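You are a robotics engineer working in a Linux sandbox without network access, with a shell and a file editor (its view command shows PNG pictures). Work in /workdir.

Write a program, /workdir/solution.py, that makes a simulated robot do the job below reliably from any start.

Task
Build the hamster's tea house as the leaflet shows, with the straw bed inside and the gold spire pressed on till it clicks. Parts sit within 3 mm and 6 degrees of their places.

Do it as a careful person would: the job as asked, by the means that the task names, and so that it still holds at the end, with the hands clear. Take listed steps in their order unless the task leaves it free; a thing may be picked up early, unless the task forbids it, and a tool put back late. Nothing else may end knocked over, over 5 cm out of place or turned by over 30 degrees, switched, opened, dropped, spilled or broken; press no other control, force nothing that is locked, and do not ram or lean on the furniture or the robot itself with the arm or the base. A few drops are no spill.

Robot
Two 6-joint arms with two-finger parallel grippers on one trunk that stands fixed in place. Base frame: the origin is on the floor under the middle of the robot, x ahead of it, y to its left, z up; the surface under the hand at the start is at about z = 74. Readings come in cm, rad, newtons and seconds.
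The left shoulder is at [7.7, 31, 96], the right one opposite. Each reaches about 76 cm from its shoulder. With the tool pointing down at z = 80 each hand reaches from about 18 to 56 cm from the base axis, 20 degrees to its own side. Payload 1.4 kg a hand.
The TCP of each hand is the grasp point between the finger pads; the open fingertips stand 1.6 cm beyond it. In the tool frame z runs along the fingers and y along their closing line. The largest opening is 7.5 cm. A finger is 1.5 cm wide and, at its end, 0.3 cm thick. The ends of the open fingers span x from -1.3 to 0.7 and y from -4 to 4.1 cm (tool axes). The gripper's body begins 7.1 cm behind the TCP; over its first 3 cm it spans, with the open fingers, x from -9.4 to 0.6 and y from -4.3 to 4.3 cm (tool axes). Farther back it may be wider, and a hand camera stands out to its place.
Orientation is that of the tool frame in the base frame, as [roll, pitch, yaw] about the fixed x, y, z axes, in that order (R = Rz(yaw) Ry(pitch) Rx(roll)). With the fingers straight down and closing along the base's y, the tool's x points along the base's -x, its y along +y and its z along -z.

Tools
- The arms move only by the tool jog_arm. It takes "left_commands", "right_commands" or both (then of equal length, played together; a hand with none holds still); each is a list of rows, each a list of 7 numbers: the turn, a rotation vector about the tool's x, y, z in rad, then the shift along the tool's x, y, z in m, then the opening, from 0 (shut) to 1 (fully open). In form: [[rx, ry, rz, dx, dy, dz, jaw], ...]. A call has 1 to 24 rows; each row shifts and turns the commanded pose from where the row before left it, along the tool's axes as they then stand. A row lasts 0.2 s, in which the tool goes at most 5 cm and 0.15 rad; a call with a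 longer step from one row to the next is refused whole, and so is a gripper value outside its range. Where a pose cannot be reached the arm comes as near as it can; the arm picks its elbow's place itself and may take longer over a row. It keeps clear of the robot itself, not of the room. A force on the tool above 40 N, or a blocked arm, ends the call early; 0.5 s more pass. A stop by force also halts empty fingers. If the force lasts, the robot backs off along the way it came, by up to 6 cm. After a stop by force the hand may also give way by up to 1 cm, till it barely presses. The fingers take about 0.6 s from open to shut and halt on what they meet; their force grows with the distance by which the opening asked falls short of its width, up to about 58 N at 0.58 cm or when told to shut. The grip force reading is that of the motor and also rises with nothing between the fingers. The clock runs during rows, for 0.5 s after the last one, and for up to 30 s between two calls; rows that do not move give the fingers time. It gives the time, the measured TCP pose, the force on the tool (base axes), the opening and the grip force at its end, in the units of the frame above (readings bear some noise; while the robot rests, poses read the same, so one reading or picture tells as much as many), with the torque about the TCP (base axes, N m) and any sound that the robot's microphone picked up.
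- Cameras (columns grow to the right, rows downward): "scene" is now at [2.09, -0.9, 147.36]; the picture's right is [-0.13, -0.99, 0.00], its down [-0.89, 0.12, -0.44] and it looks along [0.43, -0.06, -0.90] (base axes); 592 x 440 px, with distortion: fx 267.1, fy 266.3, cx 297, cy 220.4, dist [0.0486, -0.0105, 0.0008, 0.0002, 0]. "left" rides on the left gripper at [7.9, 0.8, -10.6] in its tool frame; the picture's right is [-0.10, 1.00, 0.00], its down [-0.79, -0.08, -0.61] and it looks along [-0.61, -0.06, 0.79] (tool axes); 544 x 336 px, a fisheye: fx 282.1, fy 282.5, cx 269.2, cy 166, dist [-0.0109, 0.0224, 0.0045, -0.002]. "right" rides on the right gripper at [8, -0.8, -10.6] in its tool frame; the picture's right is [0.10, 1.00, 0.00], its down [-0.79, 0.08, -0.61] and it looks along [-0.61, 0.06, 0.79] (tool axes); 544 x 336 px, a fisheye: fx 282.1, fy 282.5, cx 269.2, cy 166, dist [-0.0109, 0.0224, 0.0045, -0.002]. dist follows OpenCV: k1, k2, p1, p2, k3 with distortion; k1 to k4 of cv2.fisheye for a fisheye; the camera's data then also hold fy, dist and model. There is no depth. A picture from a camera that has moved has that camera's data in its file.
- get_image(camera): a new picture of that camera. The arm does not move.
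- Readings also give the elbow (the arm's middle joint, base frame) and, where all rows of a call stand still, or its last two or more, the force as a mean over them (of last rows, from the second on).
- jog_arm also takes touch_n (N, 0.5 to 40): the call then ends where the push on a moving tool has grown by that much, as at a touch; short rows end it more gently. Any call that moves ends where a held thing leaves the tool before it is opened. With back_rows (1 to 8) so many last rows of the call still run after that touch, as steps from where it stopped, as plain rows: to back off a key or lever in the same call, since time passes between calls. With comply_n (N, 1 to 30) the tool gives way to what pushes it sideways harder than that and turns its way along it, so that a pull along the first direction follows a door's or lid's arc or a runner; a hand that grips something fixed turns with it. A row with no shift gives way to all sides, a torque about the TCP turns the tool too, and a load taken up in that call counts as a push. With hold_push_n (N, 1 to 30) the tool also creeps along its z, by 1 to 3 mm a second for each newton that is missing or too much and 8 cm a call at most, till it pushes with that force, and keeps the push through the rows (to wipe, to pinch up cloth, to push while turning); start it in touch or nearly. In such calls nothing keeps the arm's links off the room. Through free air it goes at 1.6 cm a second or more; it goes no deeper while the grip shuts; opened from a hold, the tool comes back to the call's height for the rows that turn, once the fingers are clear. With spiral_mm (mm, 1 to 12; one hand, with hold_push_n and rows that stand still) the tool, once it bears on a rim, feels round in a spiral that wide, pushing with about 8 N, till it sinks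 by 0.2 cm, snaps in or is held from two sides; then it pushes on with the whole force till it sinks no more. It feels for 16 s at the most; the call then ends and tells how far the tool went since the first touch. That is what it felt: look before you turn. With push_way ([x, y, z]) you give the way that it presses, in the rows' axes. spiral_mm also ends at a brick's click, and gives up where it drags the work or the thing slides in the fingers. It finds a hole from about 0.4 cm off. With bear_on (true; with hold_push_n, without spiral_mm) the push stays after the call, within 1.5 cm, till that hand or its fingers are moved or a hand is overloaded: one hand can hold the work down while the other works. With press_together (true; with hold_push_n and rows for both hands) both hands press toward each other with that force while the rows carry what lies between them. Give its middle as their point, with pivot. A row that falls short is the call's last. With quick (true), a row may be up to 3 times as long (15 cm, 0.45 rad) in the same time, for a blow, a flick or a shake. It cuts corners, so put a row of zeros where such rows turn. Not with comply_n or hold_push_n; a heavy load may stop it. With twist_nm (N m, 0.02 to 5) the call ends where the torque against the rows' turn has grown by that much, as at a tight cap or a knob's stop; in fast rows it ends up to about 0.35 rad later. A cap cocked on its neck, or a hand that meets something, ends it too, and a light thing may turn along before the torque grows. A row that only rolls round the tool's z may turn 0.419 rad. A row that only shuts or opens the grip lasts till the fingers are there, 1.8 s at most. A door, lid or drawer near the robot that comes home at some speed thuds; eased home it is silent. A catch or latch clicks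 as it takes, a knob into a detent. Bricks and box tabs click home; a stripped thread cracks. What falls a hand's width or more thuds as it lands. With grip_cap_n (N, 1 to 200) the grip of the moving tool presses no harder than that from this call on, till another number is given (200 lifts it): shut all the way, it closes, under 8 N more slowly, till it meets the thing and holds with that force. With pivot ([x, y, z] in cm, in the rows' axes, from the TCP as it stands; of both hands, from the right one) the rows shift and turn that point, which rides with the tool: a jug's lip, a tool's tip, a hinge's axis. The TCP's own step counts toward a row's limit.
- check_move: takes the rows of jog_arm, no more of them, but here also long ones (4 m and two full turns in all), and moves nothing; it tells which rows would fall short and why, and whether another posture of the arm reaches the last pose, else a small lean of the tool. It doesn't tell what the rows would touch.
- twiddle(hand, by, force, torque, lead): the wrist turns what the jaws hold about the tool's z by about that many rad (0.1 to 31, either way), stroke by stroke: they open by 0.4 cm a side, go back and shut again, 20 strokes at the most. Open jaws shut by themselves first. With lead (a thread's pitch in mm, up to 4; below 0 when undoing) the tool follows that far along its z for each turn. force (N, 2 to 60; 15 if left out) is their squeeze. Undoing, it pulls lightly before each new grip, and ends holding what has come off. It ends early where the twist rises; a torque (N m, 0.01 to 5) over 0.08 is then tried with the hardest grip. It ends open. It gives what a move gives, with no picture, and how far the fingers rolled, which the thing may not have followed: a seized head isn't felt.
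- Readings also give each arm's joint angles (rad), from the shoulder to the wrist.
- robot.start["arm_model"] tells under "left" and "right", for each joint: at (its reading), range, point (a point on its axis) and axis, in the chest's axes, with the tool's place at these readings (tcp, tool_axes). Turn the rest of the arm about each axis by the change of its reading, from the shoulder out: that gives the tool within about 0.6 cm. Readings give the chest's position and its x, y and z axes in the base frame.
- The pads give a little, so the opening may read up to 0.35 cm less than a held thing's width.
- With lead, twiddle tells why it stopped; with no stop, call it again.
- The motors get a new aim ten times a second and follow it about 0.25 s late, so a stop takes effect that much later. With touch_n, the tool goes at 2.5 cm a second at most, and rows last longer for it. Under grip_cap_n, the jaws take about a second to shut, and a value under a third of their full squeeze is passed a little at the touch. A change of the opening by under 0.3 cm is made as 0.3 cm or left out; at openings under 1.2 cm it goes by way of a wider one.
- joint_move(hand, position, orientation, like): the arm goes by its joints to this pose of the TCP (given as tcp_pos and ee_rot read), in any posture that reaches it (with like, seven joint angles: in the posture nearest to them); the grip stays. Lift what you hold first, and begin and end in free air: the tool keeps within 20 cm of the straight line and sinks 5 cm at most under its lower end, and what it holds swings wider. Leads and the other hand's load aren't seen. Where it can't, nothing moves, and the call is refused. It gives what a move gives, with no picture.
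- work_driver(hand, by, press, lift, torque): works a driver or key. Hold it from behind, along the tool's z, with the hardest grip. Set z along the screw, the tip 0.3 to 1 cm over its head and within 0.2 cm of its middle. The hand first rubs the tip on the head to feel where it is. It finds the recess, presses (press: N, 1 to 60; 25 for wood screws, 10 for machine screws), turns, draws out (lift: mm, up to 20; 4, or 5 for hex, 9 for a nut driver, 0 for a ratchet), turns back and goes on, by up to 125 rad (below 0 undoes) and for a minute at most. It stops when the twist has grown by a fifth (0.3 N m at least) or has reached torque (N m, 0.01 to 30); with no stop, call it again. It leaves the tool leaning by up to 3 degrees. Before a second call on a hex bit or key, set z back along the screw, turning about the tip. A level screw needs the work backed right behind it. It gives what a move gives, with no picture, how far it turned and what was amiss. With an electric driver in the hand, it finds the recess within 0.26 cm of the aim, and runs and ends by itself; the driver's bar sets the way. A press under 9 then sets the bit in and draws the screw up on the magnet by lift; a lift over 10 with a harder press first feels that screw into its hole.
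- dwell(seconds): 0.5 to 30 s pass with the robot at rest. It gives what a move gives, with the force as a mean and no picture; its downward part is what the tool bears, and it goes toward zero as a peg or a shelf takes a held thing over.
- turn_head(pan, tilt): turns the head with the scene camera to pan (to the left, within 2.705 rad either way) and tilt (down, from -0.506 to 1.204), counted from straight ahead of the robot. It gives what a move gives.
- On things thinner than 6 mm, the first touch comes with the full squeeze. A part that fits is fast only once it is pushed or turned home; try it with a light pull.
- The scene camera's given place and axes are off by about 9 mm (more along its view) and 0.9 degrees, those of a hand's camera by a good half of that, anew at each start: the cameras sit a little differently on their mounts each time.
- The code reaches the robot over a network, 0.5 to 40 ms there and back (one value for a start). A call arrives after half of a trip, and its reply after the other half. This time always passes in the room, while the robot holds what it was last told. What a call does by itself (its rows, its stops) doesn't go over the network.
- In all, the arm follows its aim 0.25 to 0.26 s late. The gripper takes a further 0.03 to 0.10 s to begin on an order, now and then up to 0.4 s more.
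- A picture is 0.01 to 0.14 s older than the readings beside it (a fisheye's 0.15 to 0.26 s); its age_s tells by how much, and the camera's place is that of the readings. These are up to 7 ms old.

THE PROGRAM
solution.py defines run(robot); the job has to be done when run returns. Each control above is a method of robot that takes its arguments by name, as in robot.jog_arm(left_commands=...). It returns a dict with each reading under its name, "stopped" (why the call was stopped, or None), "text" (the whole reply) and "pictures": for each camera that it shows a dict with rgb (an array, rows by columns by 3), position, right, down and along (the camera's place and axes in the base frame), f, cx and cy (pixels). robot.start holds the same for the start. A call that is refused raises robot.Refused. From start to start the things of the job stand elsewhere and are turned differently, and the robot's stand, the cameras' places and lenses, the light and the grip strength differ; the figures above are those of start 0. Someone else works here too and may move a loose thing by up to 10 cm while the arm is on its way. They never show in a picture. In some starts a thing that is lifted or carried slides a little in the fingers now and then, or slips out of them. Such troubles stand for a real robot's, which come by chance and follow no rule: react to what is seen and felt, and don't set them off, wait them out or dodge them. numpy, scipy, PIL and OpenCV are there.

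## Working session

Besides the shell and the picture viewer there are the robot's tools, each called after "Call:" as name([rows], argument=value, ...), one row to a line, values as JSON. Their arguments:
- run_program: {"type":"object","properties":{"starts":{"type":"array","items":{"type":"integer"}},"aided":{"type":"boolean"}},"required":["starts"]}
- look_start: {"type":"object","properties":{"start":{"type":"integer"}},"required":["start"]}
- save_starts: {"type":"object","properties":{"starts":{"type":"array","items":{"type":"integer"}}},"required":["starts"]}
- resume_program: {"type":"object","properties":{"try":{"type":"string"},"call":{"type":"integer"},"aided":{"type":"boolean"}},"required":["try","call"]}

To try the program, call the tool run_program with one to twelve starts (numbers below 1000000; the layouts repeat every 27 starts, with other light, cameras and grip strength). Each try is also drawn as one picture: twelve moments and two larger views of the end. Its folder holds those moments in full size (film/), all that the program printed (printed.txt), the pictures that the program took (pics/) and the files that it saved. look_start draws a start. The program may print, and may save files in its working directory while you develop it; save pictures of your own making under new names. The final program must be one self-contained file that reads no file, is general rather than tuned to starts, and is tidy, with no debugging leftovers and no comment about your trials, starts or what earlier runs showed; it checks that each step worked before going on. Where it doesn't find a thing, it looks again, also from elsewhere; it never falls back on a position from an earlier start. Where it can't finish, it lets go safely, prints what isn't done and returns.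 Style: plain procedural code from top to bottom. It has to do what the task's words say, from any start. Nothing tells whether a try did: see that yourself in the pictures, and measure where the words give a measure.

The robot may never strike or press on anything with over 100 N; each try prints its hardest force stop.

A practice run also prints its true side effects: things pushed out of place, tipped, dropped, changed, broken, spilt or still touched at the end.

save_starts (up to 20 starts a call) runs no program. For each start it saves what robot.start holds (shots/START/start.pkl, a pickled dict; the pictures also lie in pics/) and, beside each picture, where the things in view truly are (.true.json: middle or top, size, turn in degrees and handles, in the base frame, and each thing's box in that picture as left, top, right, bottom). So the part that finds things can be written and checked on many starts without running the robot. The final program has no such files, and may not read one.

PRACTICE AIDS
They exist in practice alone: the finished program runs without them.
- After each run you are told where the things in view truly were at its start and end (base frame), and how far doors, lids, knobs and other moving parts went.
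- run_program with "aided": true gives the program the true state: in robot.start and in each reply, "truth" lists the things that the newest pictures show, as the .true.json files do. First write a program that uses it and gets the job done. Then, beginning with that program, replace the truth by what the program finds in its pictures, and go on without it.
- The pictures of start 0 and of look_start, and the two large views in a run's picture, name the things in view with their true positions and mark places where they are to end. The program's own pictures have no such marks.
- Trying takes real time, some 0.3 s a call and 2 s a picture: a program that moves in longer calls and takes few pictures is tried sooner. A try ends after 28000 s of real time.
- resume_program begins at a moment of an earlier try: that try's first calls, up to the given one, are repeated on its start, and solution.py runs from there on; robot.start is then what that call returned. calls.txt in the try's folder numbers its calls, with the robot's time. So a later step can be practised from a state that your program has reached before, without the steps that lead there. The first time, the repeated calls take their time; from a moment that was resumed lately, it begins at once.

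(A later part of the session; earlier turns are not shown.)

```bash
cd /workdir && wc -l src/*.py && cat src/p1_geo.py src/p3_kit.py
```

```text
    70 src/dev.py
   100 src/p1_geo.py
   335 src/p2_vis.py
   160 src/p3_kit.py
   245 src/p4_arm.py
   373 src/p5_plan.py
   280 src/p6_see.py
   161 src/p7_pick.py
   215 src/p8_place.py
   199 src/p9_job.py
  2138 total
"""Builds the hamster's tea house.

Lengths are in cm. The board's frame has its origin on the mat under the middle of the house's floor, x away from
the robot and z up. Cameras and parts are located by fitting the edges of the kit's solids to the pictures.
"""
import cv2
import numpy as np
from scipy.ndimage import gaussian_filter1d
from scipy.spatial import ConvexHull
from scipy.spatial.distance import cdist
from scipy.spatial.transform import Rotation

X, Y, Z = np.eye(3)
DOWN = np.diag([-1.0, 1, -1])
S = {}  # the robot, its arms and what is known of the things on the table


# ---------------------------------------------------------------- turns and the arms' geometry

def rotm(turn):
    angle = np.linalg.norm(turn) + 1e-12
    x, y, z = np.asarray(turn) / angle
    cross = np.array([[0, -z, y], [z, 0, -x], [-y, x, 0]])
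    return np.eye(3) + np.sin(angle) * cross + (1 - np.cos(angle)) * cross @ cross


def rotv(R):
    return Rotation.from_matrix(R).as_rotvec()


def rx(a):
    return np.array([[1, 0, 0], [0, np.cos(a), -np.sin(a)], [0, np.sin(a), np.cos(a)]])


def ry(a):
    return np.array([[np.cos(a), 0, np.sin(a)], [0, 1, 0], [-np.sin(a), 0, np.cos(a)]])


def rz(a):
    return np.array([[np.cos(a), -np.sin(a), 0], [np.sin(a), np.cos(a), 0], [0, 0, 1]])


def unit(vector):
    return vector / (np.linalg.norm(vector) + 1e-12)


def degrees_between(a, b):
    return np.degrees(np.arccos(np.clip(unit(a) @ unit(b), -1, 1)))


def chain(outer, inner):
    """The pose (R, t) that is `inner` in the frame of `outer`."""
    return outer[0] @ inner[0], inner[1] @ outer[0].T + outer[1]


def undo(pose):
    return pose[0].T, -pose[0].T @ pose[1]


def lifted(pose, height):
    return pose[0], pose[1] + height * Z


UPPER, FORE, CRANK, WRIST, TIP = 26.4, np.hypot(24.5, 6), np.arctan2(6, 24.5), 7.4, np.array([4.4, 0, 16.63])
Q_LOW = np.array([-2.5, -1.5, 0.45, -1.53, -1.5, -2.05])
Q_HIGH = np.array([2.5, 2.05, 3.0, 1.53, 1.5, 2.05])


def links(q):
    """Shoulder, elbow, the two wrist joints and the TCP from the arm's foot, with the wrist's and the tool's axes."""
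    pan = rz(q[0])
    shoulder = 2 * pan[:, 0]
    elbow = shoulder + UPPER * pan @ ry(q[1])[:, 2]
    pitch_joint = elbow + FORE * pan @ ry(q[1] + q[2] - CRANK)[:, 2]
    wrist = pan @ ry(q[1] + q[2] + q[3] - np.pi)
    yaw_joint = pitch_joint - WRIST * wrist[:, 2]
    R = wrist @ rx(q[4]) @ rz(q[5]) @ DOWN
    return shoulder, elbow, pitch_joint, yaw_joint, yaw_joint + R @ TIP, wrist, R


def forward(q):
    *_, t, _, R = links(q)
    return R, t


def inverse(R, t):
    """Joint angles for a tool pose, or for many, and how much farther the arm could stretch."""
    x, y, z = (t - R @ TIP).T
    pan, turn = np.arctan2(y, x), (R @ DOWN).T
    ahead, aside = np.cos(pan) * turn[:, 0] + np.sin(pan) * turn[:, 1], np.cos(pan) * turn[:, 1] - np.sin(pan) * turn[:, 0]
    pitch = np.arctan2(ahead[2], turn[2, 2])
    out, up = np.hypot(x, y) - 2 + WRIST * np.sin(pitch), z + WRIST * np.cos(pitch)
    span = np.hypot(out, up)
    elbow = np.arccos(np.clip((span ** 2 - UPPER ** 2 - FORE ** 2) / (2 * UPPER * FORE), -1, 1))
    lean = np.arctan2(out, up) - np.arctan2(FORE * np.sin(elbow), UPPER + FORE * np.cos(elbow))
    q = [pan, lean, elbow + CRANK, pitch + np.pi - lean - elbow - CRANK,
         -np.arcsin(np.clip(aside[2], -1, 1)), np.arctan2(aside[0], aside[1])]
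    return np.array(q).T, UPPER + FORE - span


# ---------------------------------------------------------------- the kit

SIGNS = (-1, 1)
MAT, TABLE_TOP, MAT_HEIGHT = (15.0, 39.0), -1.7, 75.7
POST_HOLDERS = [(11.8, 18 + 5.8 * k, 1.0) for k in range(4)]
PAPER_HOLDER, DOOR_HOLDER = (5.2, 30, 0), (-0.8, 21.5, 0)
WINDOW_HOLDERS, RAIL_HOLDERS = [(-8.2, 22.5, 0), (-8.2, 33.5, 0)], [(-2.5, -32.5, 0), (-8, -32.5, 0)]
FRONT, MIDDLE, BACK, SIDE, VERANDA, DECK = -2.7, 1.5, 5.7, 5.4, -6.7, 1.2


def hole(half, z, at):
    return stack((half, half, z - 0.01), (half, half, z + 0.003), at=at), DARK


def board_model():
    """The mat with the floor's jig and the parts' holders."""
    pieces = [(box(-MAT[0], MAT[0], -MAT[1], MAT[1], TABLE_TOP, 0), GREEN)]
    slots = ([(at, 4.2, 0.24) for at in (PAPER_HOLDER, DOOR_HOLDER)] + [(at, 2.5, 0.24) for at in WINDOW_HOLDERS]
             + [(at, 2.3, 0.35) for at in RAIL_HOLDERS])
    for s in SIGNS:
        pieces += [(box(s * 7.76, s * 8.94, -2.4, 2.4, 0, 1), WOOD), (box(-2.4, 2.4, s * 7.66, s * 8.84, 0, 1), WOOD)]
        for (x, y, _), half, gap in slots:
            pieces.append((box(x + s * gap, x + s * (gap + 0.5), y - half, y + half, 0, 1.07), WOOD))
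    for at in POST_HOLDERS:
        pieces += [(stack((1.3, 1.3, 0), (1.3, 1.3, 0.96), at=at), WOOD), hole(0.5, 0.96, at)]
    return shape(pieces)


def floor_model():
    pieces = [(box(-7.7, 7.7, -7.6, 7.6, 0, DECK), (DARK, DARK, WOOD))]
    for s in SIGNS:
        pieces += [hole(0.51, DECK, (x, s * SIDE)) for x in (FRONT, BACK)]
        pieces += [hole(0.32, DECK, (VERANDA, s * y)) for y in (3.3, 6.7)]
        pieces += [(box(MIDDLE + s * 2.3, MIDDLE + s * 2.7, -3.3, 3.3, DECK, 1.5), WOOD),
                   (box(MIDDLE - 2.3, MIDDLE + 2.3, s * 2.9, s * 3.3, DECK, 1.5), WOOD)]
    return shape(pieces)


def post_model():
    """A post stands on its shoulder, at z = 0."""
    corner = np.vstack([box(0.23, 0.9, 0.23, 0.9, 0, 6.9), box(0.37, 0.9, 0.37, 0.9, 6.9, 7.2)[1::2]])
    return shape([(corner * [i, j, 1], RED) for i in SIGNS for j in SIGNS]
                 + [(stack((0.5, 0.5, 0), (0.5, 0.5, 6.9), (0.36, 0.36, 7.2)), (ANY, ANY, RED)),
                    (lathe((0.3, 7.2), (0.3, 8.05), (0.18, 8.2)), WOOD),
                    (stack((0.46, 0.46, 0), (0.46, 0.46, -0.8), (0.3, 0.3, -1)), WOOD)])


def wall_model(half):
    return shape([(box(-0.18, 0.18, -half, half, 0, 7.1), (WOOD, BROWN, BROWN))])


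def rail_model():
    return shape([(box(-0.3, 0.3, -2.3, 2.3, 2.83, 3.6), RED), (box(-0.18, 0.18, -1.4, 1.4, 1.7, 2.1), RED)]
                 + [(stack((0.3, 0.3, 0), (0.3, 0.3, 2.83), at=(0, 1.7 * s)), RED) for s in SIGNS])


def wide_roof_model():
    return shape([(stack((6.9, 8.1, 0), (6.9, 8.1, 0.4), (5.4, 6.6, 1.2)), GREY),
                  (stack((2, 2, 1.2), (2, 2, 2.6), (1.8, 1.8, 2.9)), WOOD)]
                 + [(lathe((0.36, 1.19), (0.36, 1.203), at=(4.2 * i, SIDE * j), n=8), DARK) for i in SIGNS for j in SIGNS])


def storey_model():
    walls = [(box(2.04, 2.5, -2.5, 2.5, 0, 3.6) @ rz(k * np.pi / 2), RED) for k in range(4)]
    panes = [(box(2.49, 2.51, s * 0.14, s * 1.57, 0.88, 2.72) @ rz(k * np.pi / 2), ANY) for k in range(4) for s in SIGNS]
    return shape(walls + panes)


def top_roof_model():
    return shape([(stack((1.8, 1.8, 0), (2, 2, 0.2), (2, 2, 0.8)), ANY),
                  (stack((4.2, 4.2, 0.8), (4.2, 4.2, 1.1), (1.08, 1.08, 2.8)), GREY),
                  (lathe((0.92, 2.8), (0.92, 4.2)), RED), (lathe((0.31, 4.2), (0.31, 4.95), (0.2, 5.1)), WOOD)])


def spire_model():
    return shape([(lathe((0.75, 0), (0.75, 1.15), (0.43, 2.16), (0.03, 3.2)), GOLD)])


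def bed_model():
    return shape([(box(-1.73, 1.73, -2.8, 2.8, 0.22, 1.2), STRAW), (stack((2, 2.6, 0), (2.2, 2.8, 0.22)), ANY)]
                 + [(box(1.73 * s, 2.22 * s, -2.8, 2.8, 0.22, 1.2), MOSS) for s in SIGNS])


def holds_of(grips):
    """All ways for the tool to point at the grips: its turns in the part's frame, with each grip's point, width and dislike."""
    holds = []
    for point, axis, width, dislike in grips:
        for closing in (axis, -axis):
            for angle in np.radians(np.arange(0, 360, 7.5)):
                along = rotm(closing * angle) @ (X if axis[2] else -Z)
                holds.append((np.array([np.cross(closing, along), closing, along]).T, point, width, dislike))
    return [np.array(column, float) for column in zip(*holds)]


def kind(name, model, colour, turns, bites, grips, rests, holders=(), entry=0.0, rocks=0.0, pins=0.0):
    """A sort of part, which looks alike in so many turns about its z and meets a seat first at its own height `entry`.
    A grip is a point, a closing axis, a width and a dislike; the fingertips reach beyond the point by one of the bites.
    A rest is a way to lie on the table, with its number of like turns. Holders are seats where it can wait.
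    Let go at a tilt of up to `rocks`, it settles upright. Beside its seat's mouth, `pins` may stand this high."""
    lo, hi = model['lo'].min(0), model['hi'].max(0)
    return dict(name=name, model=model, colour=colour, turns=turns, bites=bites, holds=holds_of(grips), rests=rests,
                holders=[(np.eye(3), np.array(at, float)) for at in holders], entry=entry * Z, rocks=rocks, pins=pins,
                skin=skin(model, 0.8), sole=skin(model, np.linalg.norm(hi - lo) / 28),
                middle=(lo + hi) / 2, radius=np.linalg.norm(hi - lo) / 2, span=hi[:2].max())


def wall_kind(half):
    grips = [((0, y, 6.2), X, 0.36, abs(y) / 5) for y in np.linspace(1.7 - half, half - 1.7, 5)]
    return kind('wall', wall_model(half), WOOD, 2, (1.2,), grips, [(LYING, 1)],
                [PAPER_HOLDER, DOOR_HOLDER] + WINDOW_HOLDERS, pins=1.0)


UPRIGHT, LYING = np.eye(3), ry(np.pi / 2)
POST_HOLES = [(BACK, -SIDE, DECK), (FRONT, -SIDE, DECK), (BACK, SIDE, DECK), (FRONT, SIDE, DECK)]
BED = kind('bed', bed_model(), STRAW, 2, (0.45, 0.3, 0.15),
           [((0, y, 1.0), X, 4.4, abs(y) / 2) for y in (0, -1.1, 1.1, -2, 2)]
           + [((x, 0, 1.0), Y, 5.6, abs(x) / 2) for x in (0, -0.8, 0.8, -1.5, 1.5)], [(UPRIGHT, 2)])
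POST = kind('post', post_model(), RED, 4, (1.5, 0.6), [((0, 0, 5.4), axis, 1.8, 0) for axis in (X, Y)], [(LYING, 1)],
            POST_HOLDERS + POST_HOLES, entry=-1.0)
LONG_WALL, SHORT_WALL = wall_kind(4.85), wall_kind(3.65)
RAIL = kind('railing', rail_model(), RED, 2, (1.0, 0.6), [((0, 0, 3.2), X, 0.6, 0), ((0, 0, 3.2), Y, 4.6, 2)], [(LYING, 1)],
            RAIL_HOLDERS)
WIDE_ROOF = kind('wide roof', wide_roof_model(), GREY, 2, (0.7, 0.5, 0.3), [((0, 0, 2.3), axis, 4.0, 0) for axis in (X, Y)],
                 [(UPRIGHT, 2)], entry=0.65)
STOREY = kind('storey', storey_model(), RED, 4, (1.2, 0.6), [((0, 0, 2.2), axis, 5.0, 0) for axis in (X, Y)],
              [(UPRIGHT, 4), (LYING, 1)], rocks=0.26)
TOP_ROOF = kind('pointed roof', top_roof_model(), GREY, 4, (0.6, 0.45, 0.3),
                [((0, 0, 3.7), rz(k * np.pi / 8)[0], 1.8, 0) for k in range(8)], [(UPRIGHT, 4)])
SPIRE = kind('spire', spire_model(), GOLD, 12, (0.55, 0.4, 0.25),
             [((0, 0, 0.9), rz(k * np.pi / 6)[1], 1.5, 0) for k in range(6)],
             [(UPRIGHT, 12), (ry(1.88), 1), (LYING, 1)], rocks=0.26)

TABLE = shape([(box(-19, 62, -70, 60, -5, TABLE_TOP), ANY)])
ROOM_WALL = shape([(box(-80, 80, -90, -67, -2, 90), ANY)])
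LEAFLET = shape([(np.array([[x + k, y, z] for y in (-21.2, 21.2) for x, z in ((0, 0), (15.1, 26)) for k in (0, 0.3)]), WHITE)])
HOUSE = shape([(box(FRONT - 1, BACK + 1, -SIDE - 1, SIDE + 1, 0, 18), ANY), (box(-7, MIDDLE + 6.9, -8.1, 8.1, 0, 9), ANY)])
PLATFORM = shape([(box(-30, 17.7, -43, 43, 50, 91.5), ANY)])  # in the robot's frame, with the margin that it keeps


def leaflet_space(half):
    """The space that the leaning leaflet and its stand take up."""
    return shape([(np.array([[x, y, z] for y in (-half, half) for x, z in ((-0.6, 0), (14.5, 27), (25, 27), (25, 0))]), ANY)])


def finger_model(*levels, side):
    """A finger from sections (front x, back x, thickness, z) in the tool's frame, with the jaws shut."""
    sections = [[[x, 0, z], [back, 0, z], [x, side * thick, z], [back, side * thick / 2, z]] for x, back, thick, z in levels]
    return shape([(np.array(a + b), HAND) for a, b in zip(sections, sections[1:])])


FINGER_END = 1.55
FINGERS = [finger_model((0.58, -0.68, 0.27, FINGER_END), (0.74, -2.8, 0.63, -1.41), (1.05, -5.1, 1.82, -5.1), side=s)
           for s in SIGNS]
KNUCKLES = [finger_model((1, -7, 1.9, -5.1), (1, -9.2, 2.3, -5.8), (1, -9.2, 2.3, -6.7), side=s) for s in SIGNS]
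WEB = finger_model((-1, -2.1, 0.8, -0.1), (-2, -3.7, 1.4, -1.8), (-3, -5.4, 2, -3), (-4, -9.3, 2.6, -4.5), (-4, -9.3, 2.6, -5.5), side=1)
PALM = shape([(box(-9.3, 0.6, -4.3, 4.3, -8.7, -6.7), HAND), (lathe((3, -8.7), (3, -19), at=(-4.4, 0), n=8), HAND)])
FINGER_SKIN = np.vstack([skin(FINGERS[1], 0.5), skin(KNUCKLES[1], 1.2), skin(WEB, 0.9)])
PALM_SKIN = skin(PALM, 1.5)
```

```bash
cd /workdir && cat src/p4_arm.py src/p5_plan.py
```

```text
# ---------------------------------------------------------------- where the hands truly are

FRICTION = np.array([10, 24, 19, 18, 16, 16]) * 1e-3  # how far a joint trails its command
PLAY = np.array([3.5, 3, 3, 1, 1, 1]) * 1e-3  # how far a link trails its motor
# An arm's faults: joint offsets, the place of its foot, the tool's turn and shift, and the sag of four joints.
FAULTS = np.r_[[0.04] * 6, [1.5] * 3, [0.01] * 3, [0.3] * 3, [0.015] * 4]
DRIFT = np.r_[[0.003] * 6, [0.04] * 3, [0.002] * 3, [0.03] * 3, [0] * 4]


class Trouble(Exception):
    """A step has not worked."""


def read_pose(reply, name):
    return Rotation.from_euler('xyz', reply[name + '_ee_rot']).as_matrix(), np.array(reply[name + '_tcp_pos'], float)


def camera_pose(picture):
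    axes = np.array([picture['right'], picture['down'], picture['along']]).T
    return Rotation.from_matrix(axes).as_matrix(), np.array(picture['position'], float)


def new_arm(start, name, side):
    foot = np.array([6, 30 * side, 96.0])
    R, t = read_pose(start, name)
    q = inverse(R, t - foot)[0]
    tool = node()
    return dict(name=name, side=side, foot=foot, q=q, motor=q, aim=(R, t - foot), push=np.zeros(6), jaw=1.0, held=None,
                width=0.0, lag=np.array([FRICTION, FRICTION]), stick=1.3 * np.array([FRICTION, FRICTION]),
                fault=np.zeros(19), doubt=np.diag(FAULTS ** 2), tool=tool, seen_at=q,
                eye=node(*chain(undo((R, t)), camera_pose(start['pictures'][name])), parent=tool),
                fingers=[node(model=m, parent=tool) for m in FINGERS],
                body=[node(model=m, parent=tool) for m in KNUCKLES + [PALM]])


def other(arm):
    return S['arms'][arm is S['arms'][0]]


def free_arms():
    return [arm for arm in S['arms'] if arm['held'] is None]


def bending(q, fault):
    _, lean, elbow, wrist, swing, _ = q.T
    fore, pitch, none = np.sin(lean + elbow - CRANK), lean + elbow + wrist, 0 * lean
    levers = [none, np.sin(lean) + 0.7 * fore, fore, np.sin(pitch), np.sin(swing) * np.cos(pitch), none]
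    return fault[:6] + np.array(levers).T * [0, *fault[15:], 0]


def tool_pose(arm, q, fault=None):
    """The tool's pose in the board's frame at these joint readings."""
    fault = arm['fault'] if fault is None else fault
    R, t = forward(q + bending(q, fault))
    return R @ rotm(fault[9:12]), arm['foot'] + fault[6:9] + t + R @ fault[12:15]


def joints_for(arm, pose):
    """The joint readings that put the tool in a pose, and the room (about cm) that is left to the arm's limits."""
    fault = arm['fault']
    R = pose[0] @ rotm(-fault[9:12])
    bent, stretch = inverse(R, pose[1] - R @ fault[12:15] - arm['foot'] - fault[6:9])
    q = bent - bending(bent - bending(bent, fault), fault)
    return q, np.minimum(stretch, 20 * np.minimum(q - Q_LOW, Q_HIGH - q).min(-1))


def difference(goal, pose, point=np.zeros(3)):
    """The shift of a point of the tool, and the turn, that lead from a pose to the goal."""
    return np.r_[goal[1] - pose[1] + (goal[0] - pose[0]) @ point, rotv(goal[0] @ pose[0].T)]


def uncertainty(arm):
    """How the tool's pose depends on the faults, the faults' covariance after the last moves, and the pose's."""
    q, fault = arm['q'], arm['fault']
    pose = tool_pose(arm, q)
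    slopes = np.array([difference(tool_pose(arm, q, fault + 1e-4 * axis), pose) for axis in np.eye(19)]).T * 1e4
    doubt = arm['doubt'] + np.diag(DRIFT ** 2) * np.clip(np.abs(q - arm['seen_at']).max() * 5, 0.3, 1.5)
    return slopes, doubt, slopes @ doubt @ slopes.T


def learn(arm):
    """Takes the tool's pose, as just fitted to a picture, into the estimate of the arm's faults (a Kalman step)."""
    slopes, doubt, expected = uncertainty(arm)
    gain = doubt @ slopes.T @ np.linalg.inv(expected)
    for _ in range(3):
        arm['fault'] = arm['fault'] + gain @ difference(world(arm['tool']), tool_pose(arm, arm['q']))
    arm['doubt'] = doubt - gain @ slopes @ doubt + gain @ arm['tool']['cover'] @ gain.T
    arm['seen_at'] = arm['q']


def take_readings(reply):
    S['reply'] = reply
    for arm in S['arms']:
        R, t = read_pose(reply, arm['name'])
        arm['motor'] = inverse(R, t - arm['foot'])[0]
        arm['q'] = np.clip(arm['q'], arm['motor'] - PLAY, arm['motor'] + PLAY)
        arm['tool']['R'], arm['tool']['t'] = tool_pose(arm, arm['q'])
        arm['gap'] = reply[arm['name'] + '_finger_gap']
        for piece, side in zip(arm['fingers'] + arm['body'], SIGNS * 2):
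            piece['t'] = side * arm['gap'] / 2 * Y


# ---------------------------------------------------------------- moving the arms

def holding(arm):
    return -0.45 < arm['gap'] - arm['width'] < 0.25 and arm['gap'] > 0.12


def anchor(arm):
    """Sets the commanded pose to where the arm is. After that it is known, as rows only ever add to it."""
    R, t = forward(arm['motor'])
    try:
        take_readings(S['robot'].joint_move(hand=arm['name'], position=(t + arm['foot']).tolist(),
                                            orientation=Rotation.from_matrix(R).as_euler('xyz').tolist(),
                                            like=list(S['reply'][arm['name'] + '_joint angles'])))
    except S['robot'].Refused:
        return
    arm['aim'], arm['push'] = (R, t), np.zeros(6)


def command(arm, targets, **options):
    """Sends joint targets, a row or more for each. Tells whether they were all played."""
    rows = []
    R0, t0 = arm['aim']
    for q in targets:
        R, t = forward(np.clip(q, Q_LOW, Q_HIGH))
        count = int(max(np.linalg.norm(rotv(R0.T @ R)) / 0.145, np.linalg.norm(t - t0) / 4.8)) + 1
        for left in range(count, 0, -1):  # the robot takes rows to four decimals
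            turn, shift = np.round(rotv(R0.T @ R) / left, 4), np.round((t - t0) @ R0 / left / 100, 4)
            rows.append([*turn.tolist(), *shift.tolist(), float(arm['jaw'])])
            R0, t0 = R0 @ rotm(turn), t0 + R0 @ shift * 100
    for first in range(0, len(rows), 24):
        reply = S['robot'].jog_arm(**{arm['name'] + '_commands': rows[first:first + 24]}, **options)
        take_readings(reply)
        S['heard'] += str(reply.get('heard'))
        if reply['stopped'] or 'out of reach' in reply['text']:
            log('STOP', arm['name'], reply['stopped'], [l for l in reply['text'].split('\n') if 'reach' in l])  #D
            arm['aim'] = forward(arm['motor'])
            anchor(arm)
            break
    else:
        arm['aim'] = R0, t0
    if arm['held'] is not None and not holding(arm):
        raise Trouble('the %s has slipped from the fingers' % arm['held']['kind']['name'])
    return arm['aim'][1] is t0


def lag_for(arm, step):
    return np.sign(step) * np.where(step > 0, arm['lag'][1], arm['lag'][0])


def follow(arm, path):
    """Runs through a path of joint readings, each joint led by as much as it trails."""
    targets, last, lead, run_up = [], arm['q'], np.zeros(6), np.zeros(6)
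    for q in path:
        step = q - last
        run_up = np.where(step * run_up > 0, run_up + step, step)
        lead = np.where(np.abs(run_up) > 2e-3, lag_for(arm, step), 0)
        targets.append(q + lead)
        last = q
    if not command(arm, targets + targets[-1:] * 2 + [path[-1]]):
        return False
    for j in np.flatnonzero(np.abs(run_up) > 0.03):
        way = int(run_up[j] > 0)
        trailed = (targets[-1][j] - arm['q'][j]) * np.sign(run_up[j])
        arm['lag'][way, j] += 0.4 * (np.clip(trailed, 0.3 * FRICTION[j], 1.7 * FRICTION[j]) - arm['lag'][way, j])
    arm['push'] = np.zeros(6)
    log(arm['name'], 'follow', len(path), 'dq', ((arm['q'] - path[-1]) * 1e3).round(), 't', arm['tool']['t'].round(2))  #D
    return True


def rest(arm, rows=2):
    """Takes the strain off the joints, so that they stand still."""
    arm['push'] = np.zeros(6)
    return command(arm, [arm['motor']] * rows)


def set_jaws(arm, opening, **options):
    arm['jaw'] = min(opening / 7.5, 1.0)
    arm['push'] = np.zeros(6)
    command(arm, [arm['motor']] * (5 if opening else 11), **options)


def joint_slopes(arm, point):
    """How a point of the tool shifts, and how the tool turns, with each joint."""
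    pose = tool_pose(arm, arm['q'])
    return np.array([difference(tool_pose(arm, arm['q'] + 1e-4 * axis), pose, point) for axis in np.eye(6)]).T * 1e4


def joint_step(arm, goal, point, slack):
    """The step of as few and as light joints as will bring a point of the tool within slack of the goal.
    Slack is sideways (cm), along the shoulder's arc (cm of height), in lean and in yaw (degrees)."""
    pose, slopes = tool_pose(arm, arm['q']), joint_slopes(arm, point)
    scale = np.diag([slack[0], slack[0], 0, *np.radians([slack[2], slack[2], slack[3]])])
    scale[:, 2] = slopes[:, 1] / slopes[2, 1] * slack[1]
    slopes, miss = np.linalg.solve(scale, slopes), np.linalg.solve(scale, difference(goal, pose, point))
    step = np.zeros(6)
    if np.abs(miss).max() > 1:
        for joints in ([1], [3, 4], [3, 4, 5], [1, 3, 4, 5], [0, 1, 3, 4, 5], [1, 2, 3, 4, 5], [0, 1, 2, 3, 4, 5]):
            step[:] = 0
            step[joints] = np.linalg.lstsq(slopes[:, joints], miss, rcond=None)[0]
            if np.abs(miss - slopes @ step).max() < 0.75:
                break
        effect = np.abs(slopes * step).max(0)
        step[effect < min(0.4, effect.max())] = 0
    log('    miss', miss.round(1), 'step', (step * 1e3).round(), 'push', (arm['push'] * 1e3).round())  #D
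    return step


def nudge(arm, step, hardest):
    """Commands a small step. A joint that friction has held back gets pushed a little harder each time."""
    way = np.sign(step)
    push = np.where(way == np.sign(arm['push']), np.abs(arm['push']) + 2e-3, 0.8 * np.abs(lag_for(arm, step)))
    arm['push'] = way * np.minimum(push, hardest * FRICTION)
    if not command(arm, [np.where(way == 0, arm['motor'], arm['q'] + step + arm['push'])] * 2):
        raise Trouble('the arm was stopped')


def tap(arm, step):
    """Moves joints by a small step with a short pulse, which ends before a joint that breaks free can run on."""
    before, way = arm['motor'], np.sign(step)
    step = np.abs(arm['q'] + step + way * PLAY - before) * np.abs(way)
    step *= 0.014 / max(step.max(), 0.014)
    sides = (way > 0).astype(int), np.arange(6)
    arm['push'] = np.zeros(6)
    if not command(arm, [before + way * (arm['stick'][sides] + step / 0.5), before]):
        raise Trouble('the arm was stopped')
    short = np.clip(step - way * (arm['motor'] - before), -0.006, 0.006) * np.abs(way)
    arm['stick'][sides] = np.clip(arm['stick'][sides] + 0.8 * short, 0.5 * FRICTION, 3 * FRICTION)


def trim(arm, goal, point, slack, tries=12):
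    """Brings a point of the tool to rest within slack of the goal, in free air."""
    arm['stick'][1, 1] = min(arm['stick'][1, 1], 1.8 * FRICTION[1])  # too hard a tap downward would strike what is below
    for _ in range(tries):
        step = joint_step(arm, goal, point, slack)
        if not step.any():
            return True
        if np.abs(step).max() < 0.03:
            tap(arm, step)
        elif not follow(arm, [arm['q'] + step * share for share in (0.4, 0.8, 1)]):
            raise Trouble('the arm was stopped')
    return False


# ---------------------------------------------------------------- keeping clear

def balls(arm, q):
    """Middles and radii of balls that cover the arm and its camera; the last four cover the hand."""
    shoulder, elbow, pitch_joint, yaw_joint, t, wrist, R = links(q + bending(q, arm['fault']))
    middles = [*np.linspace(shoulder, elbow, 4), *np.linspace(elbow, pitch_joint, 5)[1:], yaw_joint,
               yaw_joint + 6.5 * wrist[:, 0], t + R @ (arm['eye']['t'] + [0.7, 0, -0.9]), t + R @ [3.5, 0, -12.3],
               *(t + np.array([[-4.4, 0, -12], [-4, 0, -6.5], [-1.5, 0, -3], [0, 0, 0]]) @ R.T)]
    radii = [4.5] * 8 + [4, 4, 2, 1.5, 4, 7, 5, 4]
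    return np.array(middles) + arm['foot'] + arm['fault'][6:9], np.array(radii)


def hand_points(arm, q, opening):
    """Balls on the hand (of no size) and round the arm: middles, radii and the berth that each should be given."""
    finger = FINGER_SKIN + opening / 2 * Y
    points = np.vstack([finger, finger * [1, -1, 1], PALM_SKIN])
    R, t = tool_pose(arm, q)
    middles, radii = (values[4:-4] for values in balls(arm, q))
    return (np.vstack([points @ R.T + t, middles]), np.r_[np.zeros(len(points)), radii],
            np.r_[np.clip(0.22 - 0.07 * points[:, 2], 0, 0.7), np.full(len(radii), 0.7)])


def clearance(points, radii, things):
    """How far each ball stays from the things, up to 3 cm."""
    gaps = np.full(len(points), 3.0)
    for thing in things:
        R, t = world(thing)
        model, local = thing['model'], (points - t) @ R
        near = np.maximum(model['lo'].min(0) - local, local - model['hi'].max(0)).max(1) < radii + gaps
        if near.any():
            gaps[near] = np.minimum(gaps[near], outside(model, local[near]) - radii[near])
    return gaps


def arms_apart(arm, q, other_q=None):
    (a, ra), (b, rb) = balls(arm, q), balls(other(arm), other(arm)['q'] if other_q is None else other_q)
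    return (cdist(a, b) - ra[:, None] - rb).min()


def obstacles(*but):
    return [thing for thing in S['things'] + S['room'] if not any(thing is b for b in but)]


def platform(arm, q):
    """The robot's own body where the arm believes it to be, at these joint readings."""
    R, t = forward(q)
    return node(*chain(tool_pose(arm, q), undo((R, t + arm['foot']))), PLATFORM)


def room_at(arm, q, opening, things):
    """The clearance of the hand, and of what it holds, from these things."""
    points, radii, berth = hand_points(arm, q, opening)
    radii = radii + berth
    if arm['held'] is not None:
        R, t = chain(tool_pose(arm, q), (arm['held']['R'], arm['held']['t']))
        load = arm['held']['kind']['skin'] @ R.T + t
        points, radii = np.vstack([points, load]), np.r_[radii, np.zeros(len(load))]
    return min(clearance(points, radii, things).min(), 2 + clearance(points, radii, [platform(arm, q)]).min() * 2)


def paced(path, speed):
    """Spreads rows over a path of joint readings, `speed` cm to a row and slower at both ends."""
    path = np.array(path)
    poses = [forward(q) for q in path]
    lengths = [max(np.linalg.norm(b[1] - a[1]), 30 * np.linalg.norm(rotv(b[0] @ a[0].T)), 1e-6) for a, b in zip(poses, poses[1:])]
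    along = np.r_[0, np.cumsum(lengths)]
    marks = [along[-1]]
    while marks[-1] > 0:
        marks.append(marks[-1] - min(speed, 0.5 * len(marks), 0.7 + 0.6 * marks[-1]))
    return [np.array([np.interp(mark, along, column) for column in path.T]) for mark in marks[-2::-1]]


def straight(arm, start, end):
    """Joint readings along the straight line between two poses of the tool."""
    turn = rotv(end[0] @ start[0].T)
    count = int(np.linalg.norm(end[1] - start[1])) + 2
    return [joints_for(arm, (rotm(turn * k) @ start[0], start[1] + (end[1] - start[1]) * k))[0] for k in np.linspace(0, 1, count)]


def glide(arm, goal, speed=1.5):
< truncated lines 326-334 >
...[1][2], max(height, pose[1][2]), int(max(height - pose[1][2], 0) / 1.5) + 2):
        while True:
            q, spare = joints_for(arm, (rotm(np.cross(out, Z) * lean) @ pose[0], np.r_[pose[1][:2], z]))
            if spare > 0.6 or lean > 0.7 or not path:
                break
            lean += 0.04
        path.append(np.clip(q, Q_LOW + 0.03, Q_HIGH - 0.03))
    return path


def route(arm, goal):
    """A path to the goal: up, across at the least height that clears everything well, and down. None if there is none."""
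    start, things = world(arm['tool']), obstacles(arm['held'])
    near = np.linalg.norm(goal[1][:2] - start[1][:2]) < 4 and degrees_between(goal[0][:, 0], start[0][:, 0]) < 20
    things += [] if near else [node(model=LOW_AIR)]
    best, lowest = (-9, None), min(start[1][2], goal[1][2])
    for height in np.arange(lowest, 38, 2.0):
        up, down = raised(arm, start, height), raised(arm, goal, height)[::-1]
        across = list(np.linspace(up[-1], down[0], int(np.abs(down[0] - up[-1]).max() / 0.05) + 2))
        room = 2.0
        for q in across[::-1]:
            room = min(room, room_at(arm, q, max(arm['gap'], 7.5 * arm['jaw']), things))
            if room <= best[0]:
                break
        if room > best[0]:
            best = room, up + across + down
        if room >= 2:
            break
    return best[1] if best[0] > 0.7 else None


LOW_AIR = shape([(box(-22, 22, -55, 50, -2, 3.5), ANY)])  # loose parts may lie anywhere in here


def parked(arm):
    return DOWN, arm['foot'] + arm['fault'][6:9] + [20, 15 * arm['side'], 3]


def crosses(arm, path):
    """Whether a path comes too near to the other arm."""
    return min(arms_apart(arm, q) for q in path) < min(4, arms_apart(arm, arm['q']) - 0.5)


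def travel(arm, goal):
    """Takes the tool to a pose in free air; the other arm makes way if it has to."""
    for _ in range(3):
        path = route(arm, goal)
        if path is not None and other(arm)['held'] is None and crosses(arm, path):
            park(other(arm))
        if path is None:
            raise Trouble('there is no free way for the %s hand' % arm['name'])
        if follow(arm, paced(path, 3.5)):
            return anchor(arm)
    raise Trouble('the %s arm was stopped on its way' % arm['name'])


def park(arm):
    if np.linalg.norm(arm['tool']['t'] - parked(arm)[1]) > 3:
        path = route(arm, parked(arm))
        if path is None or not follow(arm, paced(path, 3.5)):
            raise Trouble('the %s arm cannot withdraw' % arm['name'])


# ---------------------------------------------------------------- choosing grips and viewpoints

HOVER = 2.0  # how high a part is held over the mouth of its seat while the cameras look
FOLDED = 2.28  # with the elbow bent farther than this, the hand may meet its own arm


def strain(arm, poses, height):
    """How awkward it is for the arm to work at these poses of the tool and at a height over them."""
    q, spare = joints_for(arm, poses)
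    spare = np.minimum(spare, joints_for(arm, lifted(poses, height))[1] + 0.35)
    lean = np.degrees(np.arccos(np.clip(-poses[0][..., 2, 2], -1, 1)))
    cost = (np.maximum(lean - 15, 0) / 25) ** 2 + np.maximum(3 - spare, 0) ** 2 / 3 + np.maximum(poses[0][..., 2, 0], -0.2)
    cost += q ** 2 @ [0, 0, 0, 0, 0.1, 0.05] + 20 * np.maximum(q[..., 2] - FOLDED, 0)
    return np.where((spare > 0.9) & (lean < 78), cost, np.inf)


def finger_room(arm, pose, part, width, around):
    """How cramped it is for the hand to come straight down on a part and shut, and the opening that is best for that."""
    path = [joints_for(arm, lifted(pose, height))[0] for height in (0, 1.5, 3, 5)]
    best = np.inf, None
    for slack in (2.2, 1.2, 0.8) + (0.45,) * (part['model'] is SPIRE['model']):
        room, opening = 2.5, min(width + slack, 7.5)
        for q, gap in [(path[0], width + 0.4)] + [(q, opening) for q in path]:
            points, radii, berth = hand_points(arm, q, gap)
            room = min(room, (clearance(points, radii, around) / berth).min(), 3 * room_at(arm, q, gap, []) - 5)
            if room < 0.45 or clearance(points, radii, [part]).min() < 0.1:
                if gap < opening:
                    return best
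                break
        else:
            best = min(best, (0.7 * (2.2 - slack) + 2.5 - room + 6 * max(1 - room, 0), opening))
            if room > 2:
                break
    return best


def grip_options(part, seats):
    """Each way (cost, arm, number of the hold, seat) to hold the part such that an arm reaches it and one of the seats."""
    sort, options = part['kind'], []
    turns, points, _, dislikes = sort['holds']
    poses = chain(world(part), (turns, points))
    for arm in part.get('arms', free_arms()):
        first = strain(arm, poses, 4) + dislikes
        for failed, R in part['failures']:
            first += 2 * (failed is arm) * ((poses[0] * R).sum((1, 2)) > 2.8)
        numbers = np.flatnonzero(first < np.inf)
        for seat in seats:
            poses_there = chain(seat, (turns[numbers], points[numbers]))
            costs = first[numbers] + strain(arm, poses_there, seat[2] + HOVER) + 0.8 * seat[3]
            if sort is SPIRE and seat[2]:
                costs[poses_there[0][:, 2, 2] > -0.76] = np.inf  # too oblique for pressing
            options += [(cost, arm, number, seat) for cost, number in zip(costs, numbers) if cost < np.inf]
    return sorted(options, key=lambda option: option[0])


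def plan_grip(part, seats, worst=np.inf):
    """The best grip with room for the fingers at both ends: `hold` is the tool's pose in the part's frame."""
    sort, best, around, known = part['kind'], None, obstacles(part, part.get('for')), {}
    for cost, arm, number, seat in grip_options(part, seats)[:1500]:
        if cost >= worst:
            break
        R, point, width, _ = (column[number] for column in sort['holds'])
        for bite in sort['bites']:
            hold, key = (R, point - (FINGER_END - bite) * R[:, 2]), (arm['name'], number, bite)
            if key not in known:
                known[key] = finger_room(arm, chain(world(part), hold), part, width, around)
            total = cost + known[key][0] + 1.5 * (1 - bite / sort['bites'][0])
            if total < worst:
                total += 0.6 * finger_room(arm, chain(seat, hold), node(*seat[:2], sort['model']), width, around)[0]
            if total < worst:
                worst = total
                best = dict(arm=arm, hold=hold, point=point, width=width, opening=known[key][1], seat=seat, cost=total)
    return best


def seats_at(sort, pose, depth, drop=0.0):
    """A seat is a pose to let the part go in, how deep it has gone in by then, and how far it has yet to slide down.
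    These are all that look alike."""
    return [(pose[0] @ rz(2 * np.pi * k / sort['turns']), pose[1] + drop * Z, depth - drop, drop) for k in range(sort['turns'])]


def any_grip(part, worst=np.inf):
    """The best grip on a part as it lies, wherever it is to go."""
    return plan_grip(part, seats_at(part['kind'], world(part), 0)[:1], worst)


def pointing_down(closing):
    return np.array([np.cross(closing, -Z), closing, -Z]).T


def bearings(part):
    """How the fingertips can bear on a part to draw it clear: their place, their opening, the tool's turns and the way to go.
    They go astride a spire that lies too near an edge, and behind a bed that leans over the mat's."""
    R, t = world(part)
    found = []
    if part['kind'] is SPIRE and R[2, 2] < 0.5:
        body, across = SPIRE['skin'] @ R.T + t, unit(np.cross(R[:, 2], Z))
        way = max((across, -across), key=lambda way: clearance(body + way + 2 * Z, 2 + 0 * body[:, 0], obstacles(part)).sum())
        turns = [rotm(lean * across) @ pointing_down(side * across) for side in SIGNS for lean in (0, -0.2, 0.2)]
        for opening in (1.1, 0.7):
            height = body[:, 2].min() + 0.65 + np.sqrt(0.75 ** 2 - (opening / 2) ** 2)
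            found.append((np.r_[(t + 0.65 * R[:, 2])[:2], height], opening, turns, way))
    if part['kind'] is BED and R[2, 2] < 0.98:
        uphill = unit(R[:, 2] * [-1, -1, 0])
        turns = [ry(lean) @ pointing_down(rz(k * np.pi / 12)[0]) for k in range(24) for lean in np.arange(0, 0.6, 0.05)]
        for side in [2.2 * s * R[:, 0] for s in SIGNS] + [2.8 * s * R[:, 1] for s in SIGNS]:
            inward = unit(side * [-1, -1, 0])
            for run_up in (1.7, 2.0) if inward @ uphill > 0.45 else ():
                tips = t + 0.3 * R[:, 2] + side - run_up * inward + 0.6 * unit(uphill - (inward @ uphill) * inward)
                found.append((tips, 0.4, turns, inward * (run_up - 0.8 + 1.4 / (inward @ uphill)) + (0.3 - tips[2]) * Z))
    return found


def drawn(pose, way):
    """The tool's pose when its fingertips have gone this way, by a swing under the palm."""
    R = rotm(np.cross(way, Z) / 10) @ pose[0]
    return R, pose[1] + way + FINGER_END * (pose[0] - R)[:, 2]


def plan_draw(part):
    """The easiest of the bearings that leaves the hand room all the way, or None."""
    def fits(arm, path, things):
        least = 0.5 if part['kind'] is BED else 2 if opening > 1 else 0.1
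        return all((clearance(points, radii, things) / berth).min() > least and room_at(arm, q, opening, []) > 2
                   for q in path for points, radii, berth in [hand_points(arm, q, opening)])

    for tips, opening, turns, way in bearings(part):
        options = [(strain(arm, (R, tips), 4) + 100 * (1 + R[2, 2]), arm, (R, tips - FINGER_END * R[:, 2]))
                   for arm in free_arms() for R in turns]
        for cost, arm, pose in sorted((option for option in options if option[0] < np.inf), key=lambda option: option[0]):
            if (fits(arm, straight(arm, pose, lifted(pose, 4)), obstacles() if part['kind'] is BED else obstacles(part))
                    and fits(arm, straight(arm, pose, drawn(pose, way)), obstacles(part))):
                return dict(arm=arm, hold=chain(undo(world(part)), pose), opening=opening, way=way, cost=cost, seat=world(part))
    return None


def on_mat(sort, R, spot):
    """The pose of a part that is turned so and touches the mat, with its middle over a spot."""
    t = spot - R @ sort['middle']
    return R, t - (sort['model']['points'] @ R[2] + t[2]).min() * Z


def stations(part):
    """Where a part can be set down to be gripped anew: the pose that it then has, and the seats that lead to it."""
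    sort, found = part['kind'], []
    others = [thing for thing in S['things'] if thing is not part and thing is not part.get('for') and thing['parent'] is None]
    for R, t in sort['holders']:
        if clearance(sort['skin'] + t, 0 * sort['skin'][:, 0], others[2:]).min() > 0.3:
            found.append(((R, t), seats_at(sort, (R, t), 1.0)))
    if found and world(part)[0][2, 2] > 0.9:
        return found
    under, disc = ground(np.zeros(3), 42, others), lathe(*[(r, 0) for r in np.linspace(0.3, sort['radius'] + 0.7, 8)], n=32)
    spots = [np.array([x, y, 0.0]) for x in np.arange(-12, 13, 4) for y in np.arange(-36, 37, 4)]
    spots = [spot for spot in spots if np.abs(under(np.clip(spot + disc, -42, 42))).max() < 0.1]
    spots.sort(key=lambda spot: abs(abs(spot[1]) - 14) + 0.5 * abs(spot[0] + 6))
    for spot in spots[:8] + spots[8:32:4]:
        for face, turns in sort['rests'][:2]:
            for yaw in np.arange(0, 2 * np.pi / turns - 0.01, np.pi / 4):
                pose = on_mat(sort, rz(yaw) @ face, spot)
                seats = seats_at(sort, pose, 0)
                for tilt in (-sort['rocks'], sort['rocks']) if face is UPRIGHT and sort['rocks'] else ():
                    seats += [(*on_mat(sort, seat[0] @ ry(tilt), spot), 0, 0) for seat in seats[:sort['turns']]]
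                found.append((pose, seats))
    return found


def plan_move(part, seats, stops):
    """The first grip of the easiest way to one of the seats, with so many stops at most to grip the part anew."""
    best = plan_grip(part, seats) if stops == 0 else plan_move(part, seats, stops - 1)
    if stops == 0 or (not any_grip(part) if best is None else best['cost'] < 6 or stops > 1):
        return best
    ways = []
    for pose, leading in stations(part):
        there = dict(part, R=pose[0], t=pose[1], failures=[], **{'for': part.get('for', part)})
        first, second = grip_options(part, leading), grip_options(there, seats)
        if first and (second or stops > 1):
            ways.append((first[0][0] + (second[0][0] if second else 0), there, leading))
    for least, there, leading in sorted(ways, key=lambda way: way[0])[:20]:
        worst = np.inf if best is None else best['cost'] - 3
        first = plan_grip(part, leading, worst) if least < worst else None
        second = first and plan_move(there, seats, stops - 1)
        if second and first['cost'] + second['cost'] < worst:
            best = dict(first, cost=first['cost'] + second['cost'] + 3)
            if stops > 1:
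                break
    return best


def looking_at(arm, point, distance, heading, slope):
    """The tool's pose in which its camera sees a point, just clear of the fingertips, from this direction."""
    sight = unit(arm['eye']['R'] @ [0, -0.27, 1])
    R = rz(heading) @ ry(slope - np.arctan2(sight[2], -sight[0])) @ DOWN
    return R, point - R @ (arm['eye']['t'] + distance * sight)


def viewpoint(arm, points, things, distances, slopes, across=None, other_q=None):
    """A pose from which the hand's camera sees the points well, if need be from across another line of sight."""
    middle, here, options = points.mean(0), world(arm['tool']), []
    for heading in np.radians(np.arange(-135, 136, 15)):
        for slope in np.radians(slopes):
            for distance in distances:
                pose = looking_at(arm, middle, distance, heading, slope)
                q, spare = joints_for(arm, pose)
                if spare > 1.5 and q[2] < FOLDED and (other_q is None or min(arms_apart(arm, q, o) for o in other_q) > 6):
                    cost = 0.02 * distance + 0.05 * q[5] ** 2 + 0.003 * np.linalg.norm(pose[1] - here[1])
                    cost += 0.3 * abs(slope - np.radians(slopes[0]))
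                    cost += 0 if across is None else np.cos(heading - np.arctan2(across[1], across[0])) ** 2
                    options.append((cost, pose, q))
    best, least = None, np.inf
    for cost, pose, q in sorted(options, key=lambda option: option[0]):
        if cost >= least:
            break
        eye = pose[1] + pose[0] @ arm['eye']['t']
        distance = np.linalg.norm(points - eye, axis=1)
        cost += 1.5 * np.mean(cast(things, eye, (points - eye) / distance[:, None])[0] < distance - 0.5)
        if cost < least and room_at(arm, q, 7.5, obstacles() + [node(model=LOW_AIR)]) > 2.2:
            path = [] if other_q is None else route(arm, pose)
            if other_q is None or path is not None and not crosses(arm, path):
                best, least = pose, cost
    return best
```

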